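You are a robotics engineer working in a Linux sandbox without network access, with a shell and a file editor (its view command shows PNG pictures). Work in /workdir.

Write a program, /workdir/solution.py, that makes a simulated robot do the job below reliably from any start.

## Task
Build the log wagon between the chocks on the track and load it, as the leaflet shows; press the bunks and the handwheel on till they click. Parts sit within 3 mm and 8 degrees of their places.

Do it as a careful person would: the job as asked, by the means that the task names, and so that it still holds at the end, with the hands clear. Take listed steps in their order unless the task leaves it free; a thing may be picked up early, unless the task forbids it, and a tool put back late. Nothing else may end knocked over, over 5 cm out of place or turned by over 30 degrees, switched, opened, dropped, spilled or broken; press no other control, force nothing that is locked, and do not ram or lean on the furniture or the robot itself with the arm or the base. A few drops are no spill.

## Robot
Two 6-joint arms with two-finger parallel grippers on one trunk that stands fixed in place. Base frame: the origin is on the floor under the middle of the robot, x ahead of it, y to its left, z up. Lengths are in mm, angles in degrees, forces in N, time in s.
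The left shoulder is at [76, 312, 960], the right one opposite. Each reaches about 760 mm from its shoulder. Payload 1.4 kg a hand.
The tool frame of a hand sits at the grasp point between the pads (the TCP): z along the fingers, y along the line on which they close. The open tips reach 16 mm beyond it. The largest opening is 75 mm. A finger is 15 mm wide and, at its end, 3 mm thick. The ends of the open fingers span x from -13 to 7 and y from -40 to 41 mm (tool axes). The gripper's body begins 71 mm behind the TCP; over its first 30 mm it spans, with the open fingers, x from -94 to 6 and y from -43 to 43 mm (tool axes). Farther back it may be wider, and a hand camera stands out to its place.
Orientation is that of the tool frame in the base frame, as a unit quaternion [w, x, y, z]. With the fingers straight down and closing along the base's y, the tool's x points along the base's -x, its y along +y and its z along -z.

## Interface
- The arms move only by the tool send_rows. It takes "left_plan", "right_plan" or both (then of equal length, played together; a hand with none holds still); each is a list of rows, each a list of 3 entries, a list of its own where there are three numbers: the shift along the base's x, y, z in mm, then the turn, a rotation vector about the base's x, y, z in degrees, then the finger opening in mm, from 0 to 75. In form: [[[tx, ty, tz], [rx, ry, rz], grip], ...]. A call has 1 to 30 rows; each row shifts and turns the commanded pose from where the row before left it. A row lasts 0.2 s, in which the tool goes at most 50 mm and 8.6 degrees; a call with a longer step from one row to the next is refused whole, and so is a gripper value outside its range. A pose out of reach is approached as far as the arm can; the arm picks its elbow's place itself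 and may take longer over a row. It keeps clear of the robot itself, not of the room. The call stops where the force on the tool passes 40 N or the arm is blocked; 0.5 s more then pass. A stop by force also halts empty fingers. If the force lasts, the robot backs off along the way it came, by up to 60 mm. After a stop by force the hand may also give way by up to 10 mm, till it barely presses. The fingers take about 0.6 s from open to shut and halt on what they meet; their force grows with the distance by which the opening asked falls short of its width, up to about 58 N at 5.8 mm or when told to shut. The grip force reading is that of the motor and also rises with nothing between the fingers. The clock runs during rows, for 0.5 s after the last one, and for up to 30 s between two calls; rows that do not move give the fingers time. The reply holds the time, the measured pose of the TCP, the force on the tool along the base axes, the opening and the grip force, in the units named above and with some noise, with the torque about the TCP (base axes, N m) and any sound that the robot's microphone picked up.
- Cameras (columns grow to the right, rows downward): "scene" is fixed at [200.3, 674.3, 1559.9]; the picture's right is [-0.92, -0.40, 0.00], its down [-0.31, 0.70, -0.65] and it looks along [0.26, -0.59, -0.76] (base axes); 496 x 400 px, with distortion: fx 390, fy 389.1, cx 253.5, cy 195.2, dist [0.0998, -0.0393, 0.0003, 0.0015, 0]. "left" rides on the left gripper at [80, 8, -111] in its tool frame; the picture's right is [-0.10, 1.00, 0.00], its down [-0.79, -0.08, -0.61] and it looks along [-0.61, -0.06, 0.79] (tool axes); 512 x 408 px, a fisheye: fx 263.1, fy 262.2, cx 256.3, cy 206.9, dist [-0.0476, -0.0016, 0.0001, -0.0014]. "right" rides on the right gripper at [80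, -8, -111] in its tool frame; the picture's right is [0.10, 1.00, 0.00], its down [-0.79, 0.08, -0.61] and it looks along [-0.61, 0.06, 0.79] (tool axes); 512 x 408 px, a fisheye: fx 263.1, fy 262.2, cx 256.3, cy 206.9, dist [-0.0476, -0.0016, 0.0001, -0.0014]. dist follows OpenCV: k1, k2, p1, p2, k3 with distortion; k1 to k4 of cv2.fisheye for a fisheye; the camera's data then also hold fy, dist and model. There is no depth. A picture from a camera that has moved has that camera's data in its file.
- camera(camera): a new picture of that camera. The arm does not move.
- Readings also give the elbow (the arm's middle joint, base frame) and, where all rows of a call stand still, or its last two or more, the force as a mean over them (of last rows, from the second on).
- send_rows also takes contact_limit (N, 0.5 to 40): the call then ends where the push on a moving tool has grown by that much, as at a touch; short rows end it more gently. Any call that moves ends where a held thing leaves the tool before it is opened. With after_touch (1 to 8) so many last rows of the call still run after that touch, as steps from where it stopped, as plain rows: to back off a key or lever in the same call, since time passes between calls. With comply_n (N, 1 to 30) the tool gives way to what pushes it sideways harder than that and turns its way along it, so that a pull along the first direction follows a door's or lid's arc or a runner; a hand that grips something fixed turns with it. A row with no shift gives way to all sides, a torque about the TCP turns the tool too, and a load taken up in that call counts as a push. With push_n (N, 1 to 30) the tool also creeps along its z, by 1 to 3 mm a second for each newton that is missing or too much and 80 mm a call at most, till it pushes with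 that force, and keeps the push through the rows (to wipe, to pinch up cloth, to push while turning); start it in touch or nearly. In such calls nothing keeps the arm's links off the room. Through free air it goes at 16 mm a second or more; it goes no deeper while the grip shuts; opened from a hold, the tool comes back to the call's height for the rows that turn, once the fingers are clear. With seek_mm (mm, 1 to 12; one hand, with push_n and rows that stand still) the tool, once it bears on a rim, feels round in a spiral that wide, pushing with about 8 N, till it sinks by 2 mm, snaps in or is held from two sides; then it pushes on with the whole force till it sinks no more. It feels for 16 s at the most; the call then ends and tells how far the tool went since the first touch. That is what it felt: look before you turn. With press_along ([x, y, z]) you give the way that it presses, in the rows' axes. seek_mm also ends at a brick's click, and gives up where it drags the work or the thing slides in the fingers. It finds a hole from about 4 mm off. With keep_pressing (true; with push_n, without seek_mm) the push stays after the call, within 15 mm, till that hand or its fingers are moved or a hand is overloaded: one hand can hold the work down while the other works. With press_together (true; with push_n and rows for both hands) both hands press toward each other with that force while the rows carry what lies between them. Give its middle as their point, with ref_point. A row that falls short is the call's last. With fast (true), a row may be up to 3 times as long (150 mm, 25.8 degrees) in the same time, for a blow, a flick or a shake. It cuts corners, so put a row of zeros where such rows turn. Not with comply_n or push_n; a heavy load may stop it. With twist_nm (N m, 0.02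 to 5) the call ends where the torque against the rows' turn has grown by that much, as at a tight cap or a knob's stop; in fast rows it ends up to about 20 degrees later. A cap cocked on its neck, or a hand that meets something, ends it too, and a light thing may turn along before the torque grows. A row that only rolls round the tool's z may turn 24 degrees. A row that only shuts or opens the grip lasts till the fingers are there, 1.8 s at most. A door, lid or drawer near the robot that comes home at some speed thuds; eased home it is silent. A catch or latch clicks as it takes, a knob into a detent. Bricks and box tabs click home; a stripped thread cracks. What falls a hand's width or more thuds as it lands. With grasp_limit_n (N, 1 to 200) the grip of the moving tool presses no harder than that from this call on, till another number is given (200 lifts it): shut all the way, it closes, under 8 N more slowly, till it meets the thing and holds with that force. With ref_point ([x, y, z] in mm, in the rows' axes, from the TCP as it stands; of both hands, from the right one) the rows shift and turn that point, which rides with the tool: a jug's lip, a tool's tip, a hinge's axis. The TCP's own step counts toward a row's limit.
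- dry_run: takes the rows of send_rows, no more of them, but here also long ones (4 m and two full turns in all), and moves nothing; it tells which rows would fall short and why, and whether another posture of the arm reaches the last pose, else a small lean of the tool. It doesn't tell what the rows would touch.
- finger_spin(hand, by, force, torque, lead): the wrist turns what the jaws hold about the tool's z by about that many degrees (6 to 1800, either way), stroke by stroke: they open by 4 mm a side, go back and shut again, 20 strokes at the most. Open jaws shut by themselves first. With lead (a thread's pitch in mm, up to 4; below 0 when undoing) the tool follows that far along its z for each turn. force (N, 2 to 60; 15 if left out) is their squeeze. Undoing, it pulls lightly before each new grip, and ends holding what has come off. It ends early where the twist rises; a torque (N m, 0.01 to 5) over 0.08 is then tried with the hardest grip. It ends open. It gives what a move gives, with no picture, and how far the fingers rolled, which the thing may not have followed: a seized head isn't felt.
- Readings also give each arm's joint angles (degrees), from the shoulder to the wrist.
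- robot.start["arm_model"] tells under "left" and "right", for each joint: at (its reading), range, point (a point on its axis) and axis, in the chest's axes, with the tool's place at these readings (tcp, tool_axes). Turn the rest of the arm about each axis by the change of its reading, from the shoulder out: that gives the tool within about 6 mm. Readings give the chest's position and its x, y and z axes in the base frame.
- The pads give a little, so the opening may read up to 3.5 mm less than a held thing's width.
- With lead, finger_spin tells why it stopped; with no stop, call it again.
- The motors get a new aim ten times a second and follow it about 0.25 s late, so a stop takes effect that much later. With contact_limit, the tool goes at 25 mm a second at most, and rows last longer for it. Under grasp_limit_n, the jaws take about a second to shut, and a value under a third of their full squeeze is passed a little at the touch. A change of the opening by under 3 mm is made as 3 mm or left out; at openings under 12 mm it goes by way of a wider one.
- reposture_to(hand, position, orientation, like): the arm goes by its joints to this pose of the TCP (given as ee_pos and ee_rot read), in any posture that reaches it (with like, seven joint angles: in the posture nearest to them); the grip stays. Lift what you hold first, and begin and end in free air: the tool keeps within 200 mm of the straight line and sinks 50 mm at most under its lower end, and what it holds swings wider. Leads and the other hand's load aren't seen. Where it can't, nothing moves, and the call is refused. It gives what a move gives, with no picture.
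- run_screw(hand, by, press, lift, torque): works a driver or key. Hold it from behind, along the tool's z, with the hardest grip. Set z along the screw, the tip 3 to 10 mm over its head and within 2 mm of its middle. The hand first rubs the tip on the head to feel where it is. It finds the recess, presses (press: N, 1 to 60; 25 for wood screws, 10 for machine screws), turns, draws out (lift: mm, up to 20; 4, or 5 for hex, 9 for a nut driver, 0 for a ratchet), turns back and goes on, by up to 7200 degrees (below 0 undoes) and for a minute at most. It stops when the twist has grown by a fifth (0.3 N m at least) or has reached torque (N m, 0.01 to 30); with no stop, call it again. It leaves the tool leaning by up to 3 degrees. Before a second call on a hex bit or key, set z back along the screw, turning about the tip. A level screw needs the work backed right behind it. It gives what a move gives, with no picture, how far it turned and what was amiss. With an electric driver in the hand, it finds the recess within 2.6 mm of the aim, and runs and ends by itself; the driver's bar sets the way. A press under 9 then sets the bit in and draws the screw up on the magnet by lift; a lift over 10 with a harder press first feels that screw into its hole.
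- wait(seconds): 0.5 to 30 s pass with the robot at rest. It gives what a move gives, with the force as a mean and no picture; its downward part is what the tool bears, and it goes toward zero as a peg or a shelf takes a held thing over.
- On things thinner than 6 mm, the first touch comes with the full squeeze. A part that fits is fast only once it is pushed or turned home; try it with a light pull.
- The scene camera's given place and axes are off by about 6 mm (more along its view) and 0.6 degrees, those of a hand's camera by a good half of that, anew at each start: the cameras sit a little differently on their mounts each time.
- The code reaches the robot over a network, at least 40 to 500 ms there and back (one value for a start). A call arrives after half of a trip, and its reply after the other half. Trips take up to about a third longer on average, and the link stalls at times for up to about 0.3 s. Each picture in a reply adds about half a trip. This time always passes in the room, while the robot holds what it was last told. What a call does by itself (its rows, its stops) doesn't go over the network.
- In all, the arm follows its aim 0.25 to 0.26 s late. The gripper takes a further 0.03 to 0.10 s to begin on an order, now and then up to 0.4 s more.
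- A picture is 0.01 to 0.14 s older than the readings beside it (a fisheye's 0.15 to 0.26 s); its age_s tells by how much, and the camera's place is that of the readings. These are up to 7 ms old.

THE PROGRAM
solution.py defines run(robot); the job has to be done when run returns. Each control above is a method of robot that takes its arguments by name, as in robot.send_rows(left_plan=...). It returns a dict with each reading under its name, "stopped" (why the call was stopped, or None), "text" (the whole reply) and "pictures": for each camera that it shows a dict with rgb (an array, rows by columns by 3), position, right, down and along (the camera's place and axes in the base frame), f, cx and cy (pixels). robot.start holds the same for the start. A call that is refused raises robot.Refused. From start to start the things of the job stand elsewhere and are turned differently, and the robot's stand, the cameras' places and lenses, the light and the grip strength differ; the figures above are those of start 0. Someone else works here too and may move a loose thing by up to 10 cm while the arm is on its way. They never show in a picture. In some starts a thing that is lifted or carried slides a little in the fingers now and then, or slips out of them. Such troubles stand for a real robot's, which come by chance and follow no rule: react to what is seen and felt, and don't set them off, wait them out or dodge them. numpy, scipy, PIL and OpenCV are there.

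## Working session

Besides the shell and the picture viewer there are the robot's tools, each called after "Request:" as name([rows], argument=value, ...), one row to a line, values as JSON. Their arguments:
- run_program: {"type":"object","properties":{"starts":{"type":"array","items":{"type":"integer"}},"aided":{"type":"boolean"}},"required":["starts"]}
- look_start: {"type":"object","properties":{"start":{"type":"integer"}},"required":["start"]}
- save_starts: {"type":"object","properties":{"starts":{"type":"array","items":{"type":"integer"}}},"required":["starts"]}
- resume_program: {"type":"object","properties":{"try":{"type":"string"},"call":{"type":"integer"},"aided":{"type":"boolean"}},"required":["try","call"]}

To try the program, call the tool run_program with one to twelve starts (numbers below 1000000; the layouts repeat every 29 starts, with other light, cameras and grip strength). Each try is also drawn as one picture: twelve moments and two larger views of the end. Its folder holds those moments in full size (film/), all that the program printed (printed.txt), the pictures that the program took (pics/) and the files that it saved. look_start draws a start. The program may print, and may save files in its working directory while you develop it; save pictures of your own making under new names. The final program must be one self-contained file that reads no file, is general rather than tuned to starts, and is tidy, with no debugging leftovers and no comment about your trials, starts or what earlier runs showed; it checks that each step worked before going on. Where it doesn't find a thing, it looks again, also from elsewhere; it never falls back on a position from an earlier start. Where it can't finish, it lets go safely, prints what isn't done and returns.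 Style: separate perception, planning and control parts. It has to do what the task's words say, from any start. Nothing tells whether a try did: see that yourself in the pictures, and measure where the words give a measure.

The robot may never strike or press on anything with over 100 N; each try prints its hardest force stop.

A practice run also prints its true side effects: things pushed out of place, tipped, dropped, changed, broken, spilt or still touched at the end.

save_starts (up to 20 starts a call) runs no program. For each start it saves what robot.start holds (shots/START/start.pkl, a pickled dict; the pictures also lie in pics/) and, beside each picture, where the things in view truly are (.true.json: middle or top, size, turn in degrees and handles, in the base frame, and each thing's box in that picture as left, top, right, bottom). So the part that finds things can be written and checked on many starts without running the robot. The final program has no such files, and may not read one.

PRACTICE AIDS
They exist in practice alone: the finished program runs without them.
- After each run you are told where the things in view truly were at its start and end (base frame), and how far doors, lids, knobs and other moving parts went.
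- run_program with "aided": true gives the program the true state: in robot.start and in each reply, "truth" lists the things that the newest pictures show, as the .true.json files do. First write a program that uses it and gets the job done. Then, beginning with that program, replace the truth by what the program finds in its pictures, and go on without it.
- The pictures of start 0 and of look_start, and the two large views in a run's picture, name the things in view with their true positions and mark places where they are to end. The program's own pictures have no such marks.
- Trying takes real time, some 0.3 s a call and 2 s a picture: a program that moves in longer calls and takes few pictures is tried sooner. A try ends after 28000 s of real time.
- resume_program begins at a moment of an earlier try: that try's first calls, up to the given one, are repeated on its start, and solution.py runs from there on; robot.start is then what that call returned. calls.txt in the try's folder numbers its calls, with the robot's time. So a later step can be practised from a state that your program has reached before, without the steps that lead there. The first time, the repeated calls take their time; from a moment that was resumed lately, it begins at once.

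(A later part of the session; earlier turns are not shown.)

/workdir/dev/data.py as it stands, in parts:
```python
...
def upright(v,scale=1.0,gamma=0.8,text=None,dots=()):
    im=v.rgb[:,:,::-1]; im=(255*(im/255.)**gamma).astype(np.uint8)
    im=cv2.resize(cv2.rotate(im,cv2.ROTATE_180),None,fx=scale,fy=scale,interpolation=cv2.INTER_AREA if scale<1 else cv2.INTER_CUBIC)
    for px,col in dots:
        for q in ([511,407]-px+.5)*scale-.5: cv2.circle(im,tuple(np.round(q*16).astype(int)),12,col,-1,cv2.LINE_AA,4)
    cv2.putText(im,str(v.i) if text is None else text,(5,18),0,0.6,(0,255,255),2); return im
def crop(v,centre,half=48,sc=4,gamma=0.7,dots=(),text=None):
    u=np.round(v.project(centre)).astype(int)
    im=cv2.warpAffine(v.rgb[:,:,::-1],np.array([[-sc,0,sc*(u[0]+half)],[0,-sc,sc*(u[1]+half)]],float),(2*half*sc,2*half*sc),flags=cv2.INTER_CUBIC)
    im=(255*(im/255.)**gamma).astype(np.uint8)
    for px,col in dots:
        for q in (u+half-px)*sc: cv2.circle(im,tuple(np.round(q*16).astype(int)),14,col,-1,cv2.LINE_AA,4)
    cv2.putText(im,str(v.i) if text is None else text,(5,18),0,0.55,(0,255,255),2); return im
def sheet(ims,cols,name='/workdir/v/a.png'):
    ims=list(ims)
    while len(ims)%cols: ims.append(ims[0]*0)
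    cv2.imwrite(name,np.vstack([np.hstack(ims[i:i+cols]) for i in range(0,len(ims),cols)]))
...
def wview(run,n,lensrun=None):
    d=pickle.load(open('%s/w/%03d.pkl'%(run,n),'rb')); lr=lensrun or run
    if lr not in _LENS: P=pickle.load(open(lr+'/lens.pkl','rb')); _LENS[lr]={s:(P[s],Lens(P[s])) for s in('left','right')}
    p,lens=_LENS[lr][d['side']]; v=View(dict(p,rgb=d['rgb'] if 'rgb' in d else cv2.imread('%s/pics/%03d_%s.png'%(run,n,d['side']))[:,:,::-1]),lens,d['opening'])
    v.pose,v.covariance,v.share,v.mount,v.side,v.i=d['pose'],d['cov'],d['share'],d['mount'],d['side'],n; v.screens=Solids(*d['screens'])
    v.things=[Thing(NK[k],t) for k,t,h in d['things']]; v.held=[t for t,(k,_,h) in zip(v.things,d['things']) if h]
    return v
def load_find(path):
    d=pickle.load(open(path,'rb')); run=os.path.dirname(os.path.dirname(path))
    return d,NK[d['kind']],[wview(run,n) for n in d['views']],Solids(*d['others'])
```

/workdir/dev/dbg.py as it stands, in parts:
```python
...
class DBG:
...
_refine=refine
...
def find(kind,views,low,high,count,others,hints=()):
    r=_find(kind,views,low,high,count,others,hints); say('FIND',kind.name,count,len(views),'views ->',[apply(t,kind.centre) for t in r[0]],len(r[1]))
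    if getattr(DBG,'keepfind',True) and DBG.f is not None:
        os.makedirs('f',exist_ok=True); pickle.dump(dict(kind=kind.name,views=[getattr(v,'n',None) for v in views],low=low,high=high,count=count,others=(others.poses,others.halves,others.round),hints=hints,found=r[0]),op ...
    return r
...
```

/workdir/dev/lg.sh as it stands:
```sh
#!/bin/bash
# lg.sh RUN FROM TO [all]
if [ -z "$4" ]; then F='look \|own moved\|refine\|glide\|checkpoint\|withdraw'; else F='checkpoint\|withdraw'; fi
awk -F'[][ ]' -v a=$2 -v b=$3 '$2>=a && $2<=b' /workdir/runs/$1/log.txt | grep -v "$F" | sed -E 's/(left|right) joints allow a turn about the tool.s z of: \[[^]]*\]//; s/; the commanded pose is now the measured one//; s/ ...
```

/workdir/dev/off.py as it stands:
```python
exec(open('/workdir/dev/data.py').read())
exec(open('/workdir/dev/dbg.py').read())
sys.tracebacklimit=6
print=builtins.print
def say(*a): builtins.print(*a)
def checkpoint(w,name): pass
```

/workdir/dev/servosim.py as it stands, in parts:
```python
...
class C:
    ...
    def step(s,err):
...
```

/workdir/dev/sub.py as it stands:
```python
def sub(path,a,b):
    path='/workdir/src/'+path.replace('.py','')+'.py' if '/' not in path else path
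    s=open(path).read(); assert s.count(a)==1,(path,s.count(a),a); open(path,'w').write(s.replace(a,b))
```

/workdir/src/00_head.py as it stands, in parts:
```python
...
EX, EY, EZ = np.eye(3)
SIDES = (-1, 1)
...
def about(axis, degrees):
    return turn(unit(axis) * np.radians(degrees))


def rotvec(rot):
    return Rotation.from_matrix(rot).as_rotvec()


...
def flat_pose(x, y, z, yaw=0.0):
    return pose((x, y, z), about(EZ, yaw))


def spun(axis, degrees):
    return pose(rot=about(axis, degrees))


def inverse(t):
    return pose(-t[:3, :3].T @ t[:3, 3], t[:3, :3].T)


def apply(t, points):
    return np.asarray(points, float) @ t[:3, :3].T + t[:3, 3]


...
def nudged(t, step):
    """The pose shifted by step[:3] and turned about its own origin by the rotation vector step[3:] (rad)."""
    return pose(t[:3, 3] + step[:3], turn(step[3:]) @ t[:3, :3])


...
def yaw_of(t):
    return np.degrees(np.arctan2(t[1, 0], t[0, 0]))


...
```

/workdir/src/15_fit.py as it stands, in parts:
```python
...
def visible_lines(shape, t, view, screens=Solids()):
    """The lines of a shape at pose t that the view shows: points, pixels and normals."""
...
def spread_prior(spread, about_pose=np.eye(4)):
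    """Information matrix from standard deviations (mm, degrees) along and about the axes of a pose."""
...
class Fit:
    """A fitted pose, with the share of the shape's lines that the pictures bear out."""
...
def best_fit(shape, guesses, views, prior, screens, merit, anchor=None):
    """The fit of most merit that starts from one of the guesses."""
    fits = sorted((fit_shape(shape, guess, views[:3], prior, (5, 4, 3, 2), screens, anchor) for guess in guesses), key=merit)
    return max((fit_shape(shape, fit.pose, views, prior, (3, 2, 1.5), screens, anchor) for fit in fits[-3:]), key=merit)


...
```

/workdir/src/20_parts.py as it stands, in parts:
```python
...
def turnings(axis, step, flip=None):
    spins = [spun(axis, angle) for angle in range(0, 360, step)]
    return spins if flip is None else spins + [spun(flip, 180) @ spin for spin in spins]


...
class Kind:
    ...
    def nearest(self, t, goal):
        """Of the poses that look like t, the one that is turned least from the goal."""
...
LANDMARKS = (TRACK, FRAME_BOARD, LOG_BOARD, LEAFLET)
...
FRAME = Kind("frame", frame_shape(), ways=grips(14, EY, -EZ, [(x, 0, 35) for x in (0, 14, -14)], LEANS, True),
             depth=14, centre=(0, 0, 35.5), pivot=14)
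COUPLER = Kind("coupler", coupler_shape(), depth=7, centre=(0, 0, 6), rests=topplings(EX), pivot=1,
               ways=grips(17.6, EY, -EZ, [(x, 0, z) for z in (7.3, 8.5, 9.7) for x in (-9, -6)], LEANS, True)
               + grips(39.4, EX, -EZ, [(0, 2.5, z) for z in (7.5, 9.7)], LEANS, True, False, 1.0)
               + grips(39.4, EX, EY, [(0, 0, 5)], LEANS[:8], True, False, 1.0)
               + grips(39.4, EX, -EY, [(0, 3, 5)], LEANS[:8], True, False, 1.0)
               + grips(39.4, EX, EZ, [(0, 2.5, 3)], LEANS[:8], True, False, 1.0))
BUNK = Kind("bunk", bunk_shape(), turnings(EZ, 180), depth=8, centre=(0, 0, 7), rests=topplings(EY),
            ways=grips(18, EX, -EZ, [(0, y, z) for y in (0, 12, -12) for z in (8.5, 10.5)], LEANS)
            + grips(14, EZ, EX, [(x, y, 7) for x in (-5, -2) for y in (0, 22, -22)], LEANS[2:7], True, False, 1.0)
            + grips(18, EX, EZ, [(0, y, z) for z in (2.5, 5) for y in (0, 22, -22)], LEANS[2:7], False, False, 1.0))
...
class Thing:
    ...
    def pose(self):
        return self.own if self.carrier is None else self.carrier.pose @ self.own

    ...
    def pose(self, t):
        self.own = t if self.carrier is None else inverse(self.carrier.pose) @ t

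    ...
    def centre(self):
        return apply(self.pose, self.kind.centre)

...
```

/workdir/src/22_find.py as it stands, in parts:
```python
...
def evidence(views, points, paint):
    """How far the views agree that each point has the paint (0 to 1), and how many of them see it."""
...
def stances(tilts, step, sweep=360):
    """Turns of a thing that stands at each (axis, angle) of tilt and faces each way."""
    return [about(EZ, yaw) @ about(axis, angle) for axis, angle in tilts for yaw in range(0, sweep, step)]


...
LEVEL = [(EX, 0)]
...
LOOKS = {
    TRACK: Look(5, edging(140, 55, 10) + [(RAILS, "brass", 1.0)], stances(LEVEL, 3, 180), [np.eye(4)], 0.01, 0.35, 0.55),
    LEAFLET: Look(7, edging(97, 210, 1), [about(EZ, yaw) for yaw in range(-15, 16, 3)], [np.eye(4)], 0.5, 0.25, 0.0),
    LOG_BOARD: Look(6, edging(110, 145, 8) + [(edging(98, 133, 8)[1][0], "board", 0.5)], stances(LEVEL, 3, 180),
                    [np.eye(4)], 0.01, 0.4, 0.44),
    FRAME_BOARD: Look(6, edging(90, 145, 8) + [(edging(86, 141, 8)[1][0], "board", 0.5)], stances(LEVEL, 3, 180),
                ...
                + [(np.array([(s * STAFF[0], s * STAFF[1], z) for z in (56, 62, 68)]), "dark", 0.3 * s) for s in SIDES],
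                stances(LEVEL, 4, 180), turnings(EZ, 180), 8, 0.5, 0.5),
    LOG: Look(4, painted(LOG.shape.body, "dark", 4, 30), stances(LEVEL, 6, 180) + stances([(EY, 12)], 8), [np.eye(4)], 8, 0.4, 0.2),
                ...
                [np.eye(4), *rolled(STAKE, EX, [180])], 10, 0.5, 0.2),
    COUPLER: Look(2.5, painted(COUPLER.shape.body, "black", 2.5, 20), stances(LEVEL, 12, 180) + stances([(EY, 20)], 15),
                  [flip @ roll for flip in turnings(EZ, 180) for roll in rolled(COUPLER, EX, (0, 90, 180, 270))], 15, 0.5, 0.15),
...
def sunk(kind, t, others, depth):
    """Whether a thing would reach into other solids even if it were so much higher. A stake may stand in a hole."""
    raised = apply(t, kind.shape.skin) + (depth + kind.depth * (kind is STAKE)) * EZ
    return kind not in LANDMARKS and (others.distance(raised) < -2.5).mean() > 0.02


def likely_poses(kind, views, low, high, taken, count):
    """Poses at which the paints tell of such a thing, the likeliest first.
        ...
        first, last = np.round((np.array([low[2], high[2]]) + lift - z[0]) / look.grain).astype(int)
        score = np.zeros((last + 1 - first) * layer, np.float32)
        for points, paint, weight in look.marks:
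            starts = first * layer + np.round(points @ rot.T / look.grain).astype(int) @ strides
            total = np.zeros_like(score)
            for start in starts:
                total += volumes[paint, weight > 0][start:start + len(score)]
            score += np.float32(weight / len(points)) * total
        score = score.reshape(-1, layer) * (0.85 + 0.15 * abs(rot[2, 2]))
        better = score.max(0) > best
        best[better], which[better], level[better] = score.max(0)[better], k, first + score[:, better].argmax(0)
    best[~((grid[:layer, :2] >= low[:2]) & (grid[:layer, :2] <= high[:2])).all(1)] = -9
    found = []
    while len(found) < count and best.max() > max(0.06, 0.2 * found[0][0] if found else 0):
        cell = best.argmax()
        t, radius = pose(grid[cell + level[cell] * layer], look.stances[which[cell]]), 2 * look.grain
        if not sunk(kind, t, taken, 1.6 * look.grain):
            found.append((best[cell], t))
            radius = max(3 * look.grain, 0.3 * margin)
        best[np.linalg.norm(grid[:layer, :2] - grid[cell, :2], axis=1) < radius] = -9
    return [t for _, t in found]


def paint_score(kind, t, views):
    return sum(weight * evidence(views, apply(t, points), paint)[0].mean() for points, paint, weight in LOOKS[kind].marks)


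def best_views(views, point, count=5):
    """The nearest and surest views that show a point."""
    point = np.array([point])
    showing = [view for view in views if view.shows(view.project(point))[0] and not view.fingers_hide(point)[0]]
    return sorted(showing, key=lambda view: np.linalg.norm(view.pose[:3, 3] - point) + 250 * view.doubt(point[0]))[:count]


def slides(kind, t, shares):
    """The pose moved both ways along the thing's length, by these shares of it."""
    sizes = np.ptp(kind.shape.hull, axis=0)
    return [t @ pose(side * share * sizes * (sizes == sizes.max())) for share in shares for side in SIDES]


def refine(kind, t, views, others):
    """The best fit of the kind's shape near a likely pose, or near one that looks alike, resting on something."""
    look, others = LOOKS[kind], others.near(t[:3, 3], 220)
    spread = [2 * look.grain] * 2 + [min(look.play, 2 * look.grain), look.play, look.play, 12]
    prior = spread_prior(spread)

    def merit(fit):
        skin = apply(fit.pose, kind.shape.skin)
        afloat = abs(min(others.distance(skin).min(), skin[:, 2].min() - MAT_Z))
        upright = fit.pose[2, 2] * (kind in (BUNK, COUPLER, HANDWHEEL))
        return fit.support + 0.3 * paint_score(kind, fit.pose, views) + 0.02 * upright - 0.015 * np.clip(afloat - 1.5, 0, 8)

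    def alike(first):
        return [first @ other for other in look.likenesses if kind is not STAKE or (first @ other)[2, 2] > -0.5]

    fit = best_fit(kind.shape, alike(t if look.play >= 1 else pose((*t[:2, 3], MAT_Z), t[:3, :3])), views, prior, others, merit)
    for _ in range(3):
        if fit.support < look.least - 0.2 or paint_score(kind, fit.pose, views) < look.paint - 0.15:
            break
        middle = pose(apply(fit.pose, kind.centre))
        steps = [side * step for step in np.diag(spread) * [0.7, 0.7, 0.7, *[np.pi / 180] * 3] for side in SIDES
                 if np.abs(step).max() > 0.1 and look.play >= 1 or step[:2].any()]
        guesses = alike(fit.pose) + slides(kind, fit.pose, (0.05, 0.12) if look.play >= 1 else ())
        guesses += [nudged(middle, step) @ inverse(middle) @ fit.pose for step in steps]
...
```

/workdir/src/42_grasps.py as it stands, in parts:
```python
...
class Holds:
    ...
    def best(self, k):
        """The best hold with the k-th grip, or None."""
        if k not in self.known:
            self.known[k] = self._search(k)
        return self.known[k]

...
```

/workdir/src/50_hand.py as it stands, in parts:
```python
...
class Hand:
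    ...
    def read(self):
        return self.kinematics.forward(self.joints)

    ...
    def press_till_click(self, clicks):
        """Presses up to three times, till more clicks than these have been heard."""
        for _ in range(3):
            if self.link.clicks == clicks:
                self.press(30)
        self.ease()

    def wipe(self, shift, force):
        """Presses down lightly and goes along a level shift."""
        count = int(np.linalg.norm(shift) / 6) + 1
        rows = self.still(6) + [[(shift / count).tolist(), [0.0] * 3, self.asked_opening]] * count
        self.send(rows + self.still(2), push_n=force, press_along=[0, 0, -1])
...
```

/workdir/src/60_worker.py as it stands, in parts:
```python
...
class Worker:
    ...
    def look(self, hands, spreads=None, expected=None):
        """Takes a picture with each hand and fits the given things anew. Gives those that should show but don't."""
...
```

View /workdir/v/a.png

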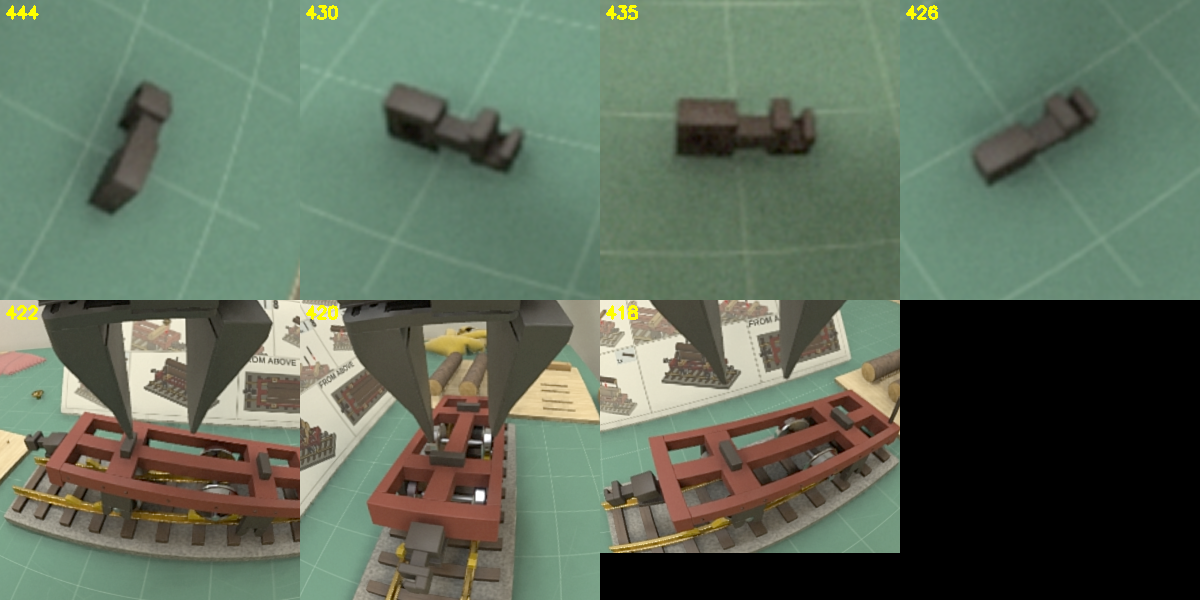

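```bash
cd /workdir; cat > /tmp/f2.py <<'E'
exec(open('/workdir/dev/off.py').read())
DBG.keepfind=False
d,k,V,o=load_find('runs/040_start0/f/446_coupler.pkl')
c=np.array([[422,95,748.],[422,95,752]])
for p in ('black','bark','dark','mat'): print(p,[evidence([v],c,p)[0].max().round(2) for v in best_views(V,c[0],6)])
for f in ('422','430'):
    d,k,V,o=load_find('runs/040_start10/f/%s_frame.pkl'%f)
    print('believed',[t for t in V[0].things if t.kind is FRAME][0].pose[:3,3],len(V),[v.pose[:3,3].round() for v in V])
    for t in likely_poses(k,V,np.array(d['low']),np.array(d['high']),o,5):
        near=best_views(V,apply(t,k.centre)); f=_refine(k,t,near,o) if len(near)>1 else Fit(t)
        print(t[:3,3],'%.0f'%yaw_of(t),len(near),'->',f.pose[:3,3],'%.0f up %.2f s%.2f p%.2f'%(yaw_of(f.pose),f.pose[2,2],f.support,paint_score(k,f.pose,near) if near else 0),sunk(k,f.pose,o,2))
E
python3 /tmp/f2.py 2>&1 | tail -18 | cut -c1-250
```

```text
black [np.float32(0.63), np.float32(0.03), np.float32(0.42), np.float32(0.0), np.float32(0.01), np.float32(0.0)]
bark [np.float32(0.0), np.float32(0.0), np.float32(0.01), np.float32(0.0), np.float32(0.0), np.float32(0.0)]
dark [np.float32(0.63), np.float32(0.03), np.float32(0.43), np.float32(0.0), np.float32(0.01), np.float32(0.0)]
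mat [np.float32(0.03), np.float32(0.6), np.float32(0.64), np.float32(0.68), np.float32(0.42), np.float32(0.5)]
believed [576.23  95.41 778.46] 3 [array([464., 138., 963.]), array([540., 243., 936.]), array([427.,  56., 937.])]
[573.11  69.52 766.  ] 80 3 -> [575.15  69.19 767.32] 81 up 1.00 s0.24 p0.67 False
[629.11  53.52 758.  ] 36 3 -> [629.05  54.61 757.23] 36 up 1.00 s0.18 p0.51 False
[537.11  89.52 766.  ] 92 3 -> [539.13  89.54 765.54] 92 up 1.00 s0.19 p0.50 False
[577.11 125.52 774.  ] 84 3 -> [577.29 124.85 773.08] 84 up 1.00 s0.24 p0.50 False
[533.11  21.52 762.  ] 76 3 -> [530.93  21.8  763.61] 75 up 1.00 s0.16 p0.43 False
believed [576.23  95.41 778.46] 7 [array([464., 138., 963.]), array([540., 243., 936.]), array([427.,  56., 937.]), array([505., 163., 922.]), array([457., -15., 899.]), array([525., 123., 870.]), array([496.,  12., 854.])]
[585.11  61.52 754.  ] 76 5 -> [584.87  61.69 754.33] 76 up 1.00 s0.17 p0.70 False
[585.11 101.52 762.  ] 84 5 -> [583.29 104.23 763.49] -96 up 1.00 s0.24 p0.54 False
[649.11  45.52 750.  ] 44 5 -> [648.25  46.51 750.51] 45 up 1.00 s0.18 p0.52 False
[549.11  77.52 766.  ] 96 5 -> [549.42  77.77 765.39] 95 up 1.00 s0.19 p0.44 False
[581.11 141.52 774.  ] 80 5 -> [579.01 141.75 774.75] -99 up 1.00 s0.21 p0.34 False
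```

```bash
cd /workdir; cat > /tmp/e3.py <<'E'
exec(open('/workdir/dev/sub.py').read())
sub('22_find','''def refine(kind, t, views, others):''','''def nudges(kind, t, sizes):
    """The pose shifted, and turned about the thing's middle, both ways along each axis by these sizes (mm, degrees)."""
    middle = pose(apply(t, kind.centre))
    steps = np.diag(sizes * np.array([1, 1, 1, *[np.pi / 180] * 3]))[np.array(sizes) > 0.1]
    return [nudged(middle, side * step) @ inverse(middle) @ t for step in steps for side in SIDES]


def best_painted(kind, t, views):
    """The pose, moved step by step for as long as that suits the paints better."""
    grain, score = LOOKS[kind].grain, paint_score(kind, t, views)
    for _ in range(12):
        options = nudges(kind, t, [grain] * 3 + [np.degrees(1.5 * grain / kind.radius)] * 3)
        scores = [paint_score(kind, option, views) for option in options]
        if max(scores) < score + 0.005:
            break
        t, score = options[np.argmax(scores)], max(scores)
    return t


def refine(kind, t, views, others):''')
sub('22_find','''    for _ in range(3):
        if fit.support < look.least - 0.2 or paint_score(kind, fit.pose, views) < look.paint - 0.15:
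            break
        middle = pose(apply(fit.pose, kind.centre))
        steps = [side * step for step in np.diag(spread) * [0.7, 0.7, 0.7, *[np.pi / 180] * 3] for side in SIDES
                 if np.abs(step).max() > 0.1 and look.play >= 1 or step[:2].any()]
        guesses = alike(fit.pose) + slides(kind, fit.pose, (0.05, 0.12) if look.play >= 1 else ())
        guesses += [nudged(middle, step) @ inverse(middle) @ fit.pose for step in steps]
''','''    if loose and fit.support < look.least and paint_score(kind, t, views) > look.paint:
        fit = max(best_fit(kind.shape, alike(best_painted(kind, t, views)), views, prior, others, merit), fit, key=merit)
    for _ in range(3):
        if fit.support < look.least - 0.2 or paint_score(kind, fit.pose, views) < look.paint - 0.15:
            break
        guesses = alike(fit.pose) + slides(kind, fit.pose, (0.05, 0.12) if loose else ())
        guesses += nudges(kind, fit.pose, spread * np.array([0.7, 0.7, 0.7, 1, 1, 1] if loose else [0.7, 0.7, 0, 0, 0, 0]))
''')
sub('22_find','''    prior = spread_prior(spread)

    def merit''','''    prior, loose = spread_prior(spread), kind not in LANDMARKS

    def merit''')
sub('22_find','alike(t if look.play >= 1 else pose','alike(t if loose else pose')
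sub('22_find','''            radius = max(3 * look.grain, 0.3 * margin)
        best[np.linalg.norm(grid[:layer, :2] - grid[cell, :2], axis=1) < radius] = -9
''','''            radius = max(3 * look.grain, 0.3 * margin)
            best[(distance < 70) & (best > 0)] *= 0.9
        best[distance < radius] = -9
''')
sub('22_find','''        if not sunk(kind, t, taken, 1.6 * look.grain):
''','''        distance = np.linalg.norm(grid[:layer, :2] - grid[cell, :2], axis=1)
        if not sunk(kind, t, taken, 1.6 * look.grain):
''')
sub('22_find','stances(LEVEL, 12, 180) + stances([(EY, 20)], 15),','stances(LEVEL + [(EX, 90)], 12, 180) + stances([(EY, 20)], 15),')
E
python3 /tmp/e3.py; cat > /tmp/f2.py <<'E'
exec(open('/workdir/dev/off.py').read())
DBG.keepfind=False
for f in ('0/f/437_coupler','0/f/446_coupler','10/f/422_frame','10/f/430_frame','9/f/1038_frame'):
    d,k,V,o=load_find('runs/040_start%s.pkl'%f); t0=time.process_time()
    if k is COUPLER: print([(t[:3,3].round().tolist()) for t in likely_poses(k,V,np.array(d['low']),np.array(d['high']),o,9)])
    r=find(k,V,d['low'],d['high'],1,o); print('%.0fs'%(time.process_time()-t0))
E
python3 /tmp/f2.py 2>&1 | tail -28 | cut -c1-250
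```

```text
[[545.0, 19.0, 756.0], [542.0, 159.0, 758.0], [545.0, 46.0, 756.0], [545.0, 131.0, 756.0], [422.0, 94.0, 751.0], [547.0, 31.0, 756.0], [547.0, 141.0, 756.0], [545.0, 56.0, 756.0], [432.0, 96.0, 743.0]]
     refine coupler [550.37  20.08 756.81] s0.40 p0.44 up 0.98 5 1.7s
     refine coupler [549.05  46.98 753.15] s0.39 p0.43 up 0.97 5 2.6s
     refine coupler [544.21 129.81 763.74] s0.36 p0.30 up 0.81 5 2.6s
     refine coupler [428.75  96.55 751.02] s0.73 p0.48 up 0.03 5 2.1s
FIND coupler 1 6 views -> [array([428.75,  96.55, 751.02])] 3
19s
[[545.0, 46.0, 756.0], [542.0, 159.0, 758.0], [545.0, 19.0, 756.0], [545.0, 131.0, 756.0], [422.0, 94.0, 751.0], [547.0, 31.0, 756.0], [545.0, 141.0, 756.0], [545.0, -9.0, 756.0], [545.0, 181.0, 756.0]]
     refine coupler [548.85  18.55 754.79] s0.37 p0.43 up 1.00 5 3.5s
     refine coupler [553.91 131.34 750.76] s0.52 p0.27 up 0.76 5 5.0s
     refine coupler [428.93  96.58 750.75] s0.74 p0.47 up 0.03 5 2.0s
FIND coupler 1 10 views -> [array([428.93,  96.58, 750.75])] 3
22s
FIND frame 1 3 views -> [] 9
8s
FIND frame 1 7 views -> [] 9
14s
FIND frame 1 8 views -> [] 9
13s
```

```bash
cd /workdir; cat > /tmp/f3.py <<'E'
exec(open('/workdir/dev/off.py').read())
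DBG.keepfind=False
d,k,V,o=load_find('runs/040_start10/f/430_frame.pkl')
t0=likely_poses(k,V[:3],np.array(d['low']),np.array(d['high']),o,1)[0]; near=V[:5]
t=best_painted(k,t0,near); print('painted',t[:3,3],rotvec(t[:3,:3]@about(EZ,-90).T)*57.3,paint_score(k,t0,near),paint_score(k,t,near))
rng=np.random.default_rng(0); prior=spread_prior([8,8,8,8,8,12]); best=Fit(t)
b=k.nearest(t@spun(EZ,180),flat_pose(0,0,0,-90)) if t[1,0]>0 else t
for it in range(5):
    base=b if it==0 else best.pose; sc=[1,.7,.5,.3,.3][it]
    g=[nudged(base,rng.normal(size=6)*sc*[6,14,8,.06,.08,.08]) for _ in range(50)]
    f=best_fit(k.shape,g,near,prior,o,lambda f:f.support)
    if f.support>best.support: best=f
    print(best.support,best.pose[:3,3],rotvec(best.pose[:3,:3]@about(EZ,-90).T)*57.3,paint_score(k,best.pose,near))
ims=[upright(v,0.75,dots=[(visible_lines(k.shape,best.pose,v,o)[1],(255,255,0)),(visible_lines(k.shape,t,v,o)[1][::2],(0,255,255))]) for v in V[:3]]
sheet(ims,3)
E
rm -f v/a.png; python3 /tmp/f3.py 2>&1 | tail -8 | cut -c1-250
```

```text
painted [577.11  65.52 762.  ] [  0.     0.   170.01] 0.6322679 0.70085514
0.29323749567103363 [576.43  63.43 765.7 ] [ 7.47 -7.57 -1.95] 0.80375165
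0.7805961906897444 [575.07  64.07 766.61] [ 8.9  -0.   -0.04] 1.0831873
0.7805961906897444 [575.07  64.07 766.61] [ 8.9  -0.   -0.04] 1.0831873
0.7805961906897444 [575.07  64.07 766.61] [ 8.9  -0.   -0.04] 1.0831873
0.7805961906897444 [575.07  64.07 766.61] [ 8.9  -0.   -0.04] 1.0831873
```

View /workdir/v/a.png

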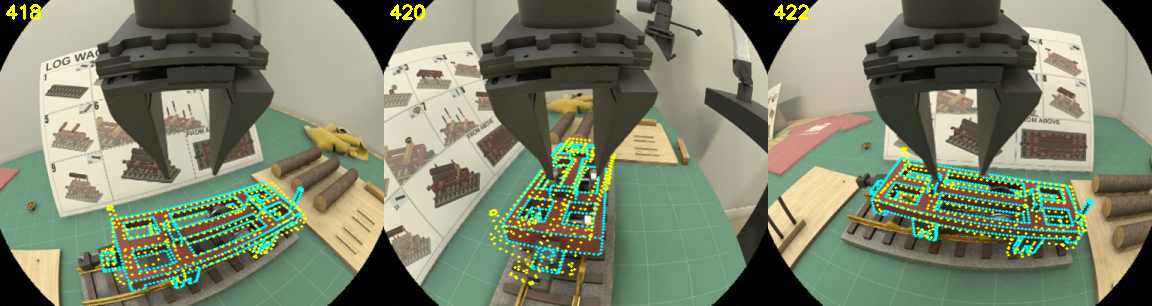

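```bash
cd /workdir; cat > /tmp/e4.py <<'E'
exec(open('/workdir/dev/sub.py').read())
s=open('src/22_find.py').read()
a=s.index('def best_painted'); b=s.index('def refine(')
open('src/22_find.py','w').write(s[:a]+s[b:])
sub('22_find','''    if loose and fit.support < look.least and paint_score(kind, t, views) > look.paint:
        fit = max(best_fit(kind.shape, alike(best_painted(kind, t, views)), views, prior, others, merit), fit, key=merit)
''','')
sub('22_find','''        if fit.support < look.least - 0.2 or paint_score(kind, fit.pose, views) < look.paint - 0.15:
''','''        paint = paint_score(kind, fit.pose, views) - look.paint
        if fit.support < look.least - 0.2 and paint < 0.25 or paint < -0.15:
''')
sub('22_find','stances(LEVEL, 4, 180), turnings(EZ, 180), 8,','stances(LEVEL, 4, 180) + stances([(EY, 8), (EY, 16), (EX, 14)], 5), turnings(EZ, 180), 8,')
sub('22_find','(0.85 + 0.15 * abs(rot[2, 2]))','(1.0 if rot[2, 2] > 0.999 else 0.85 + 0.1 * abs(rot[2, 2]))')
E
python3 /tmp/e4.py; sed -i "s/'0\/f\/437_coupler','0\/f\/446_coupler',//" /tmp/f2.py;  python3 /tmp/f2.py 2>&1 | tail -18 | cut -c1-200; cat /tmp/t8.py | cut -c1-220; grep -n "bunk" runs/040_start26/log.txt | grep -v "own moved" | sed -E 's/ +/ /g' | cut -c1-170 | head -14
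```

```text
     refine frame [575.    58.49 801.57] s0.79 p1.05 up 0.99 3 4.4s
FIND frame 1 3 views -> [array([575.  ,  58.49, 801.57])] 1
10s
     refine frame [575.05  58.69 801.85] s0.77 p1.06 up 0.99 5 4.7s
FIND frame 1 7 views -> [array([575.05,  58.69, 801.85])] 1
13s
FIND frame 1 8 views -> [] 9
15s
import sys; runs=sys.argv[1:]; sys.argv=['x']
exec(open('/workdir/dev/off.py').read())
def say(*a): pass
for r in runs:
    for f in sorted(glob.glob(r+'/f/0[0-7]*.pkl')):
        d,kind,views,others=load_find(f); t0=time.process_time()
        found,doubt=_find(kind,views,d['low'],d['high'],d['count'],others,d['hints'])
        a=[apply(t,kind.centre) for t in found]; b=[apply(t,kind.centre) for t in d['found']]
        same=len(a)==len(b) and all(min(np.linalg.norm(x-y) for y in b)<1.5 for x in a)
        if not same: builtins.print(f,'DIFF',a,b,len(doubt),'%.0fs'%(time.process_time()-t0),flush=True)
54:[56 26s] refine bunk [ 348.77 -392.19 756.7 ] s0.81 p0.63 up 1.00 4 0.7s
55:[56 26s] refine bunk [ 258.85 -398.66 751.16] s0.89 p0.65 up 0.01 3 0.6s
56:[56 27s] FIND bunk 2 8 views -> [array([ 258.85, -398.66, 751.16]), array([ 348.77, -392.19, 756.7 ])] 1
286:[364 84s] PLAN left bunk [ 348.77 -392.19 756.7 ] right cost 0.5 take [-0. -0.34 -0.94] 34 put [ 0.34 0. -0.94] 26 stage None 0.1s
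320:[408 89s] run RESULT left bunk [ 0.18 -0.06 0.45] 0.5
322:[408 92s] PLAN right bunk [ 258.85 -398.66 751.16] right cost 9.8 take [ 0.03 -0.17 -0.98] 21 put [ 0.17 0.84 -0.52] 20 stage [ 335.34 -113.31 742. ] 2.7s
341:[435 93s] PLAN right bunk [ 336.07 -116.97 748.48] right cost 0.3 take [ 0.19 0.03 -0.98] 34 put [ 0.18 -0. -0.98] 26 stage None 0.1s
498:[603 116s] PRINT right bunk: the right bunk does not go in
506:[608 118s] PRINT right bunk: the bunk is not where it was
521:[622 120s] PLAN right bunk [ 334.32 -113.56 748.99] right cost 1.0 take [-0. 0.5 -0.87] 34 put [ 0.5 0. -0.87] 26 stage None 0.1s
572:[681 129s] PRINT right bunk: the bunk is not where it was
602:[709 134s] PRINT right bunk: the bunk is not where it was
626:[742 145s] PLAN right bunk [296.57 -2.92 749.1 ] right cost 1.8 take [-0.01 0. -1. ] 34 put [ 0. -0. -1.] 26 stage None 0.0s
813:[950 172s] PRINT right bunk: the right bunk does not go in
```

```bash
cd /workdir; cat > /tmp/f4.py <<'E'
exec(open('/workdir/dev/off.py').read())
d,k,V,o=load_find('runs/040_start26/f/056_bunk.pkl')
ims=[crop(v,np.array([258.85,-398.66,751.16]),60,2) for v in best_views(V,np.array([258.85,-398.66,751.16]),3)]
ns=sorted(int(os.path.basename(f)[:-4]) for f in glob.glob('runs/040_start26/w/*.pkl'))
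for n in [n for n in ns if 408<n<445][:8]+[n for n in ns if 622<n<640][:1]:
    v=wview('runs/040_start26',n); b=[t for t in v.things if t.kind is BUNK and t.centre[2]<812][0]; ims.append(crop(v,b.centre,120,1))
sheet(ims,6)
E
rm -f v/a.png; python3 /tmp/f4.py 2>&1 | tail -8 | cut -c1-250; cat src/05_solids.py | sed -n '/^def circle/,$p'
```

```text
def circle(centre, radius, step, rot=np.eye(3)):
    """Points round a circle about rot's z, and their outward normals."""
    angle = spaced(np.pi, min(step / radius, 0.45))
    outward = np.c_[np.cos(angle), np.sin(angle), 0 * angle] @ rot.T
    return centre + radius * outward, outward


def sharp_edges(body, step):
    """Points on the solids' sharp edges, each with the normals of its two faces."""
    found = []
    for t, half, is_round in zip(body.poses, body.halves, body.round):
        axes = t[:3, :3].T
        for sign in (-1, 1) if is_round else ():
            points, outward = circle(t[:3, 3] + sign * half[2] * axes[2], half[0], step, t[:3, :3])
            found.append(np.stack(np.broadcast_arrays(points, outward, sign * axes[2]), 1))
        for k, a, b in () if is_round else itertools.product(range(3), (-1, 1), (-1, 1)):
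            i, j = (k + 1) % 3, (k + 2) % 3
            points = t[:3, 3] + a * half[i] * axes[i] + b * half[j] * axes[j] + np.outer(spaced(half[k], step), axes[k])
            found.append(np.stack(np.broadcast_arrays(points, a * axes[i], b * axes[j]), 1))
    return np.concatenate(found)


def thinned(points, count):
    """So many of the points, spread evenly."""
    chosen, room = [], np.linalg.norm(points - points.mean(0), axis=1) + 1e3
    for _ in range(min(count, len(points))):
        chosen.append(points[room.argmax()])
        room = np.minimum(room, np.linalg.norm(points - chosen[-1], axis=1))
    return np.array(chosen)


class Shape:
    """A rigid thing as the cameras see it: its body, and the lines that show on it."""

    def __init__(self, body, step=3.0, drawn=None, rings=()):
        self.body, self.step = body, step
        self.drawn = body if drawn is None else drawn
        edges = sharp_edges(self.drawn, step)
        point, one, other = edges.transpose(1, 0, 2)
        free = [body.distance(point + 0.3 * (a * one + b * other)) > 0 for a, b in ((1, -1), (-1, 1), (1, 1))]
        self.kept = (free[0] == free[1]) & free[2]
        edges = edges[self.kept]
        lines = [np.stack([edges[:, 0], np.cross(edges[:, 1], edges[:, 2]), edges[:, 1], edges[:, 2]], 1)]
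        for centre, radius, normal in rings:
            rot = cylinder((0, 0, 0), normal, 1).poses[0, :3, :3]
            points, outward = circle(np.array(centre, float), radius, step / 2, rot)
            lines.append(np.stack(np.broadcast_arrays(points, np.cross(rot[:, 2], outward), rot[:, 2], rot[:, 2]), 1))
        self.lines = np.concatenate(lines)
        self.hull = sharp_edges(body, 8.0)[:, 0]
        shafts = [t[:3, 3] + np.outer(spaced(half[2], 10), t[:3, 2]) + side * half[0] * t[:3, k]
                  for t, half in zip(body.poses[body.round], body.halves[body.round]) for k in (0, 1) for side in SIDES]
        self.skin = thinned(np.concatenate([self.hull, *shafts]), 90)

    def outline(self, eye):
        """Points and directions of the lines that the eye (given in the shape's axes) sees."""
        points, tangents, one, other = self.lines.transpose(1, 0, 2)
        sight = unit(eye - points)
        facing = np.maximum((sight * one).sum(1), (sight * other).sum(1)) > 0.1
        points, tangents = [points[facing]], [tangents[facing]]
        for t, half in zip(self.drawn.poses[self.drawn.round], self.drawn.halves[self.drawn.round]):
            x, y, _ = (eye - t[:3, 3]) @ t[:3, :3]
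            if half[2] < 1.5 or np.hypot(x, y) < 1.5 * half[0]:
                continue
            along = spaced(half[2], self.step)
            for side in (-1, 1):
                angle = np.arctan2(y, x) + side * np.arccos(half[0] / np.hypot(x, y))
                rim = t[:3, 3] + half[0] * (np.cos(angle) * t[:3, 0] + np.sin(angle) * t[:3, 1])
                points.append(rim + np.outer(along, t[:3, 2]))
                tangents.append(np.tile(t[:3, 2], (len(along), 1)))
        points, tangents = np.concatenate(points), np.concatenate(tangents)
        seen = ~self.body.hides(points, eye) & (np.abs((unit(eye - points) * tangents).sum(1)) < 0.95)
        return points[seen], tangents[seen]
```

View /workdir/v/a.png

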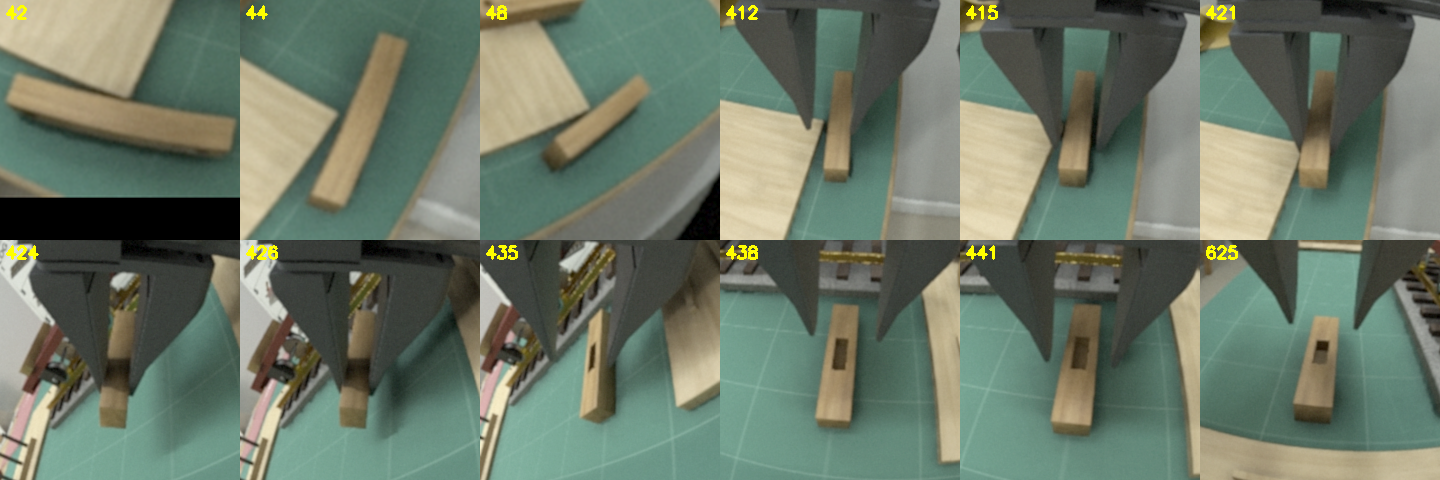

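```bash
cd /workdir; awk -F'[][ ]' '$2>=600 && $2<=900' runs/040_start2/log.txt | grep -E "PLAN|PRINT|FIND|refine handwheel|take" | sed -E 's/ +/ /g; s/ [0-9]+s\]/]/' | cut -c1-170 | head -32
```

```text
[693] PRINT handwheel: the frame is not where it was
[710] FIND frame 1 6 views -> [array([446.5 , 143.9 , 810.08])] 1
```

```bash
cd /workdir; awk -F'[][ ]' '$2>=900 && $2<=1200' runs/040_start2/log.txt | grep -E "PLAN|PRINT|FIND|refine handwheel|take" | sed -E 's/ +/ /g; s/ [0-9]+s\]/]/' | cut -c1-150 | head -30;  W=120 dev/lg.sh 040_start2 575 900 | grep -E "align|lower|press" | head -12
```

```text
[1007] PRINT handwheel: the handwheel does not go in
[1023] PLAN handwheel [252.71 31.63 753.59] right cost 0.6 take [-0.18 0.15 -0.97] 42 put [-0.08 0.16 -0.98] 34 stage None 0.0s
[1034] PRINT handwheel: the fingers shut to 9 mm on the handwheel
[1050] refine handwheel [259.24 23.24 750.09] s0.67 p0.76 up -1.00 5 1.7s
[1050] refine handwheel [259.2 22.97 750.49] s0.68 p0.73 up -1.00 5 1.6s
[1050] FIND handwheel 1 6 views -> [array([259.24, 23.24, 750.09])] 0
[1050] PLAN handwheel [259.24 23.24 750.09] left cost 2.9 take [ 0. 0. -1.] 41 put [ 0. -0. -1.] 31 stage [296.86 153.4 755.12] 10.3s
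[1062] take opening 24.2
[1088] refine handwheel [296.62 156.6 749.72] s0.70 p0.54 up -1.00 5 1.7s
[1088] refine handwheel [296.63 156.61 749.73] s0.70 p0.55 up -1.00 5 1.2s
[1088] FIND handwheel 1 6 views -> [array([296.63, 156.61, 749.73])] 0
[1088] PLAN handwheel [296.63 156.61 749.73] left cost 2.7 take [ 0.09 0.15 -0.98] 41 put [-0. -0.17 -0.98] 31 stage [296.81 153.19 755.21] 10.3s
[1101] take opening 24.4
[1127] refine handwheel [295.65 151.77 750.01] s0.63 p0.58 up -0.99 5 1.9s
[1127] refine handwheel [293.77 150.3 747.08] s0.43 p0.42 up 0.93 5 0.9s
[1127] FIND handwheel 1 6 views -> [array([295.65, 151.77, 750.01])] 0
[1127] PLAN handwheel [295.65 151.77 750.01] left cost 2.7 take [ 0. -0. -1.] 40 put [-0. -0. -1.] 30 stage [296.61 153.04 755.3 ] 10.4s
[1140] take opening 23.6
[1164] refine handwheel [296.82 157.95 743.21] s0.44 p0.45 up 0.92 5 1.0s
[1164] refine handwheel [293.53 158.63 754.26] s0.39 p0.41 up -0.76 5 0.8s
[1164] refine handwheel [297.84 157.14 749.73] s0.65 p0.55 up -1.00 5 2.2s
[1164] FIND handwheel 1 6 views -> [array([297.84, 157.14, 749.73])] 1
[1164] PLAN handwheel [297.84 157.14 749.73] left cost 2.7 take [ 0.12 0.12 -0.98] 40 put [-0.04 -0.17 -0.98] 30 stage [296.9 153.16 755.21] 11.3s
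[1177] take opening 23.2
[1179] PRINT handwheel: the left arm was stopped: stopped in row 1 (left hand): the held thing left the tool; the commanded pose is now the measured o
[1192] refine handwheel [269.09 183.65 752.6 ] s0.44 p0.55 up -0.83 5 1.2s
[1192] refine handwheel [271.95 182.04 749.7 ] s0.68 p0.64 up -1.00 5 2.0s
[1192] FIND handwheel 1 6 views -> [array([271.95, 182.04, 749.7 ])] 0
[1192] PLAN handwheel [271.95 182.04 749.7 ] left cost 2.7 take [ 0.09 -0.15 -0.98] 41 put [ 0.15 -0.09 -0.98] 31 stage [296.97 153.99 755.19] 10.6s
598 align [ 1.65 -0.32 0.68] 1.0
600 lower 3 [ 1.92 -0.47 1.03] 1.5 [-0.2 0. 1.4]
607 press left (25,) 2 [-0.7 6.1 25.5]
608 >> send_rows {'push_n': 25, 'press_along': [0, 0, -1], 'seek_mm': 3} None / the right tool went since the first touc
608 press right (25,) 2 [-3.8 -6. 7.9]
609 >> send_rows {'push_n': 30, 'press_along': [0, 0, -1]} stopped in row 12 (right hand): the force on the tool passed 
609 press right (30,) 2 [-3.2 -4.5 -1.2]
610 >> send_rows {'push_n': 30, 'press_along': [0, 0, -1]} None / stops so far: 1, the hardest at 40 N
610 press right (30,) 2 [ 0. 1. 30.1]
611 >> send_rows {'push_n': 1.5, 'press_along': [0, 0, -1]} None / stops so far: 1, the hardest at 40 N
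612 >> send_rows {'push_n': 1.5, 'press_along': [0, 0, -1]} None / stops so far: 1, the hardest at 40 N
633 align [ 1.17 -1.71 5.1 ] 0.7
```

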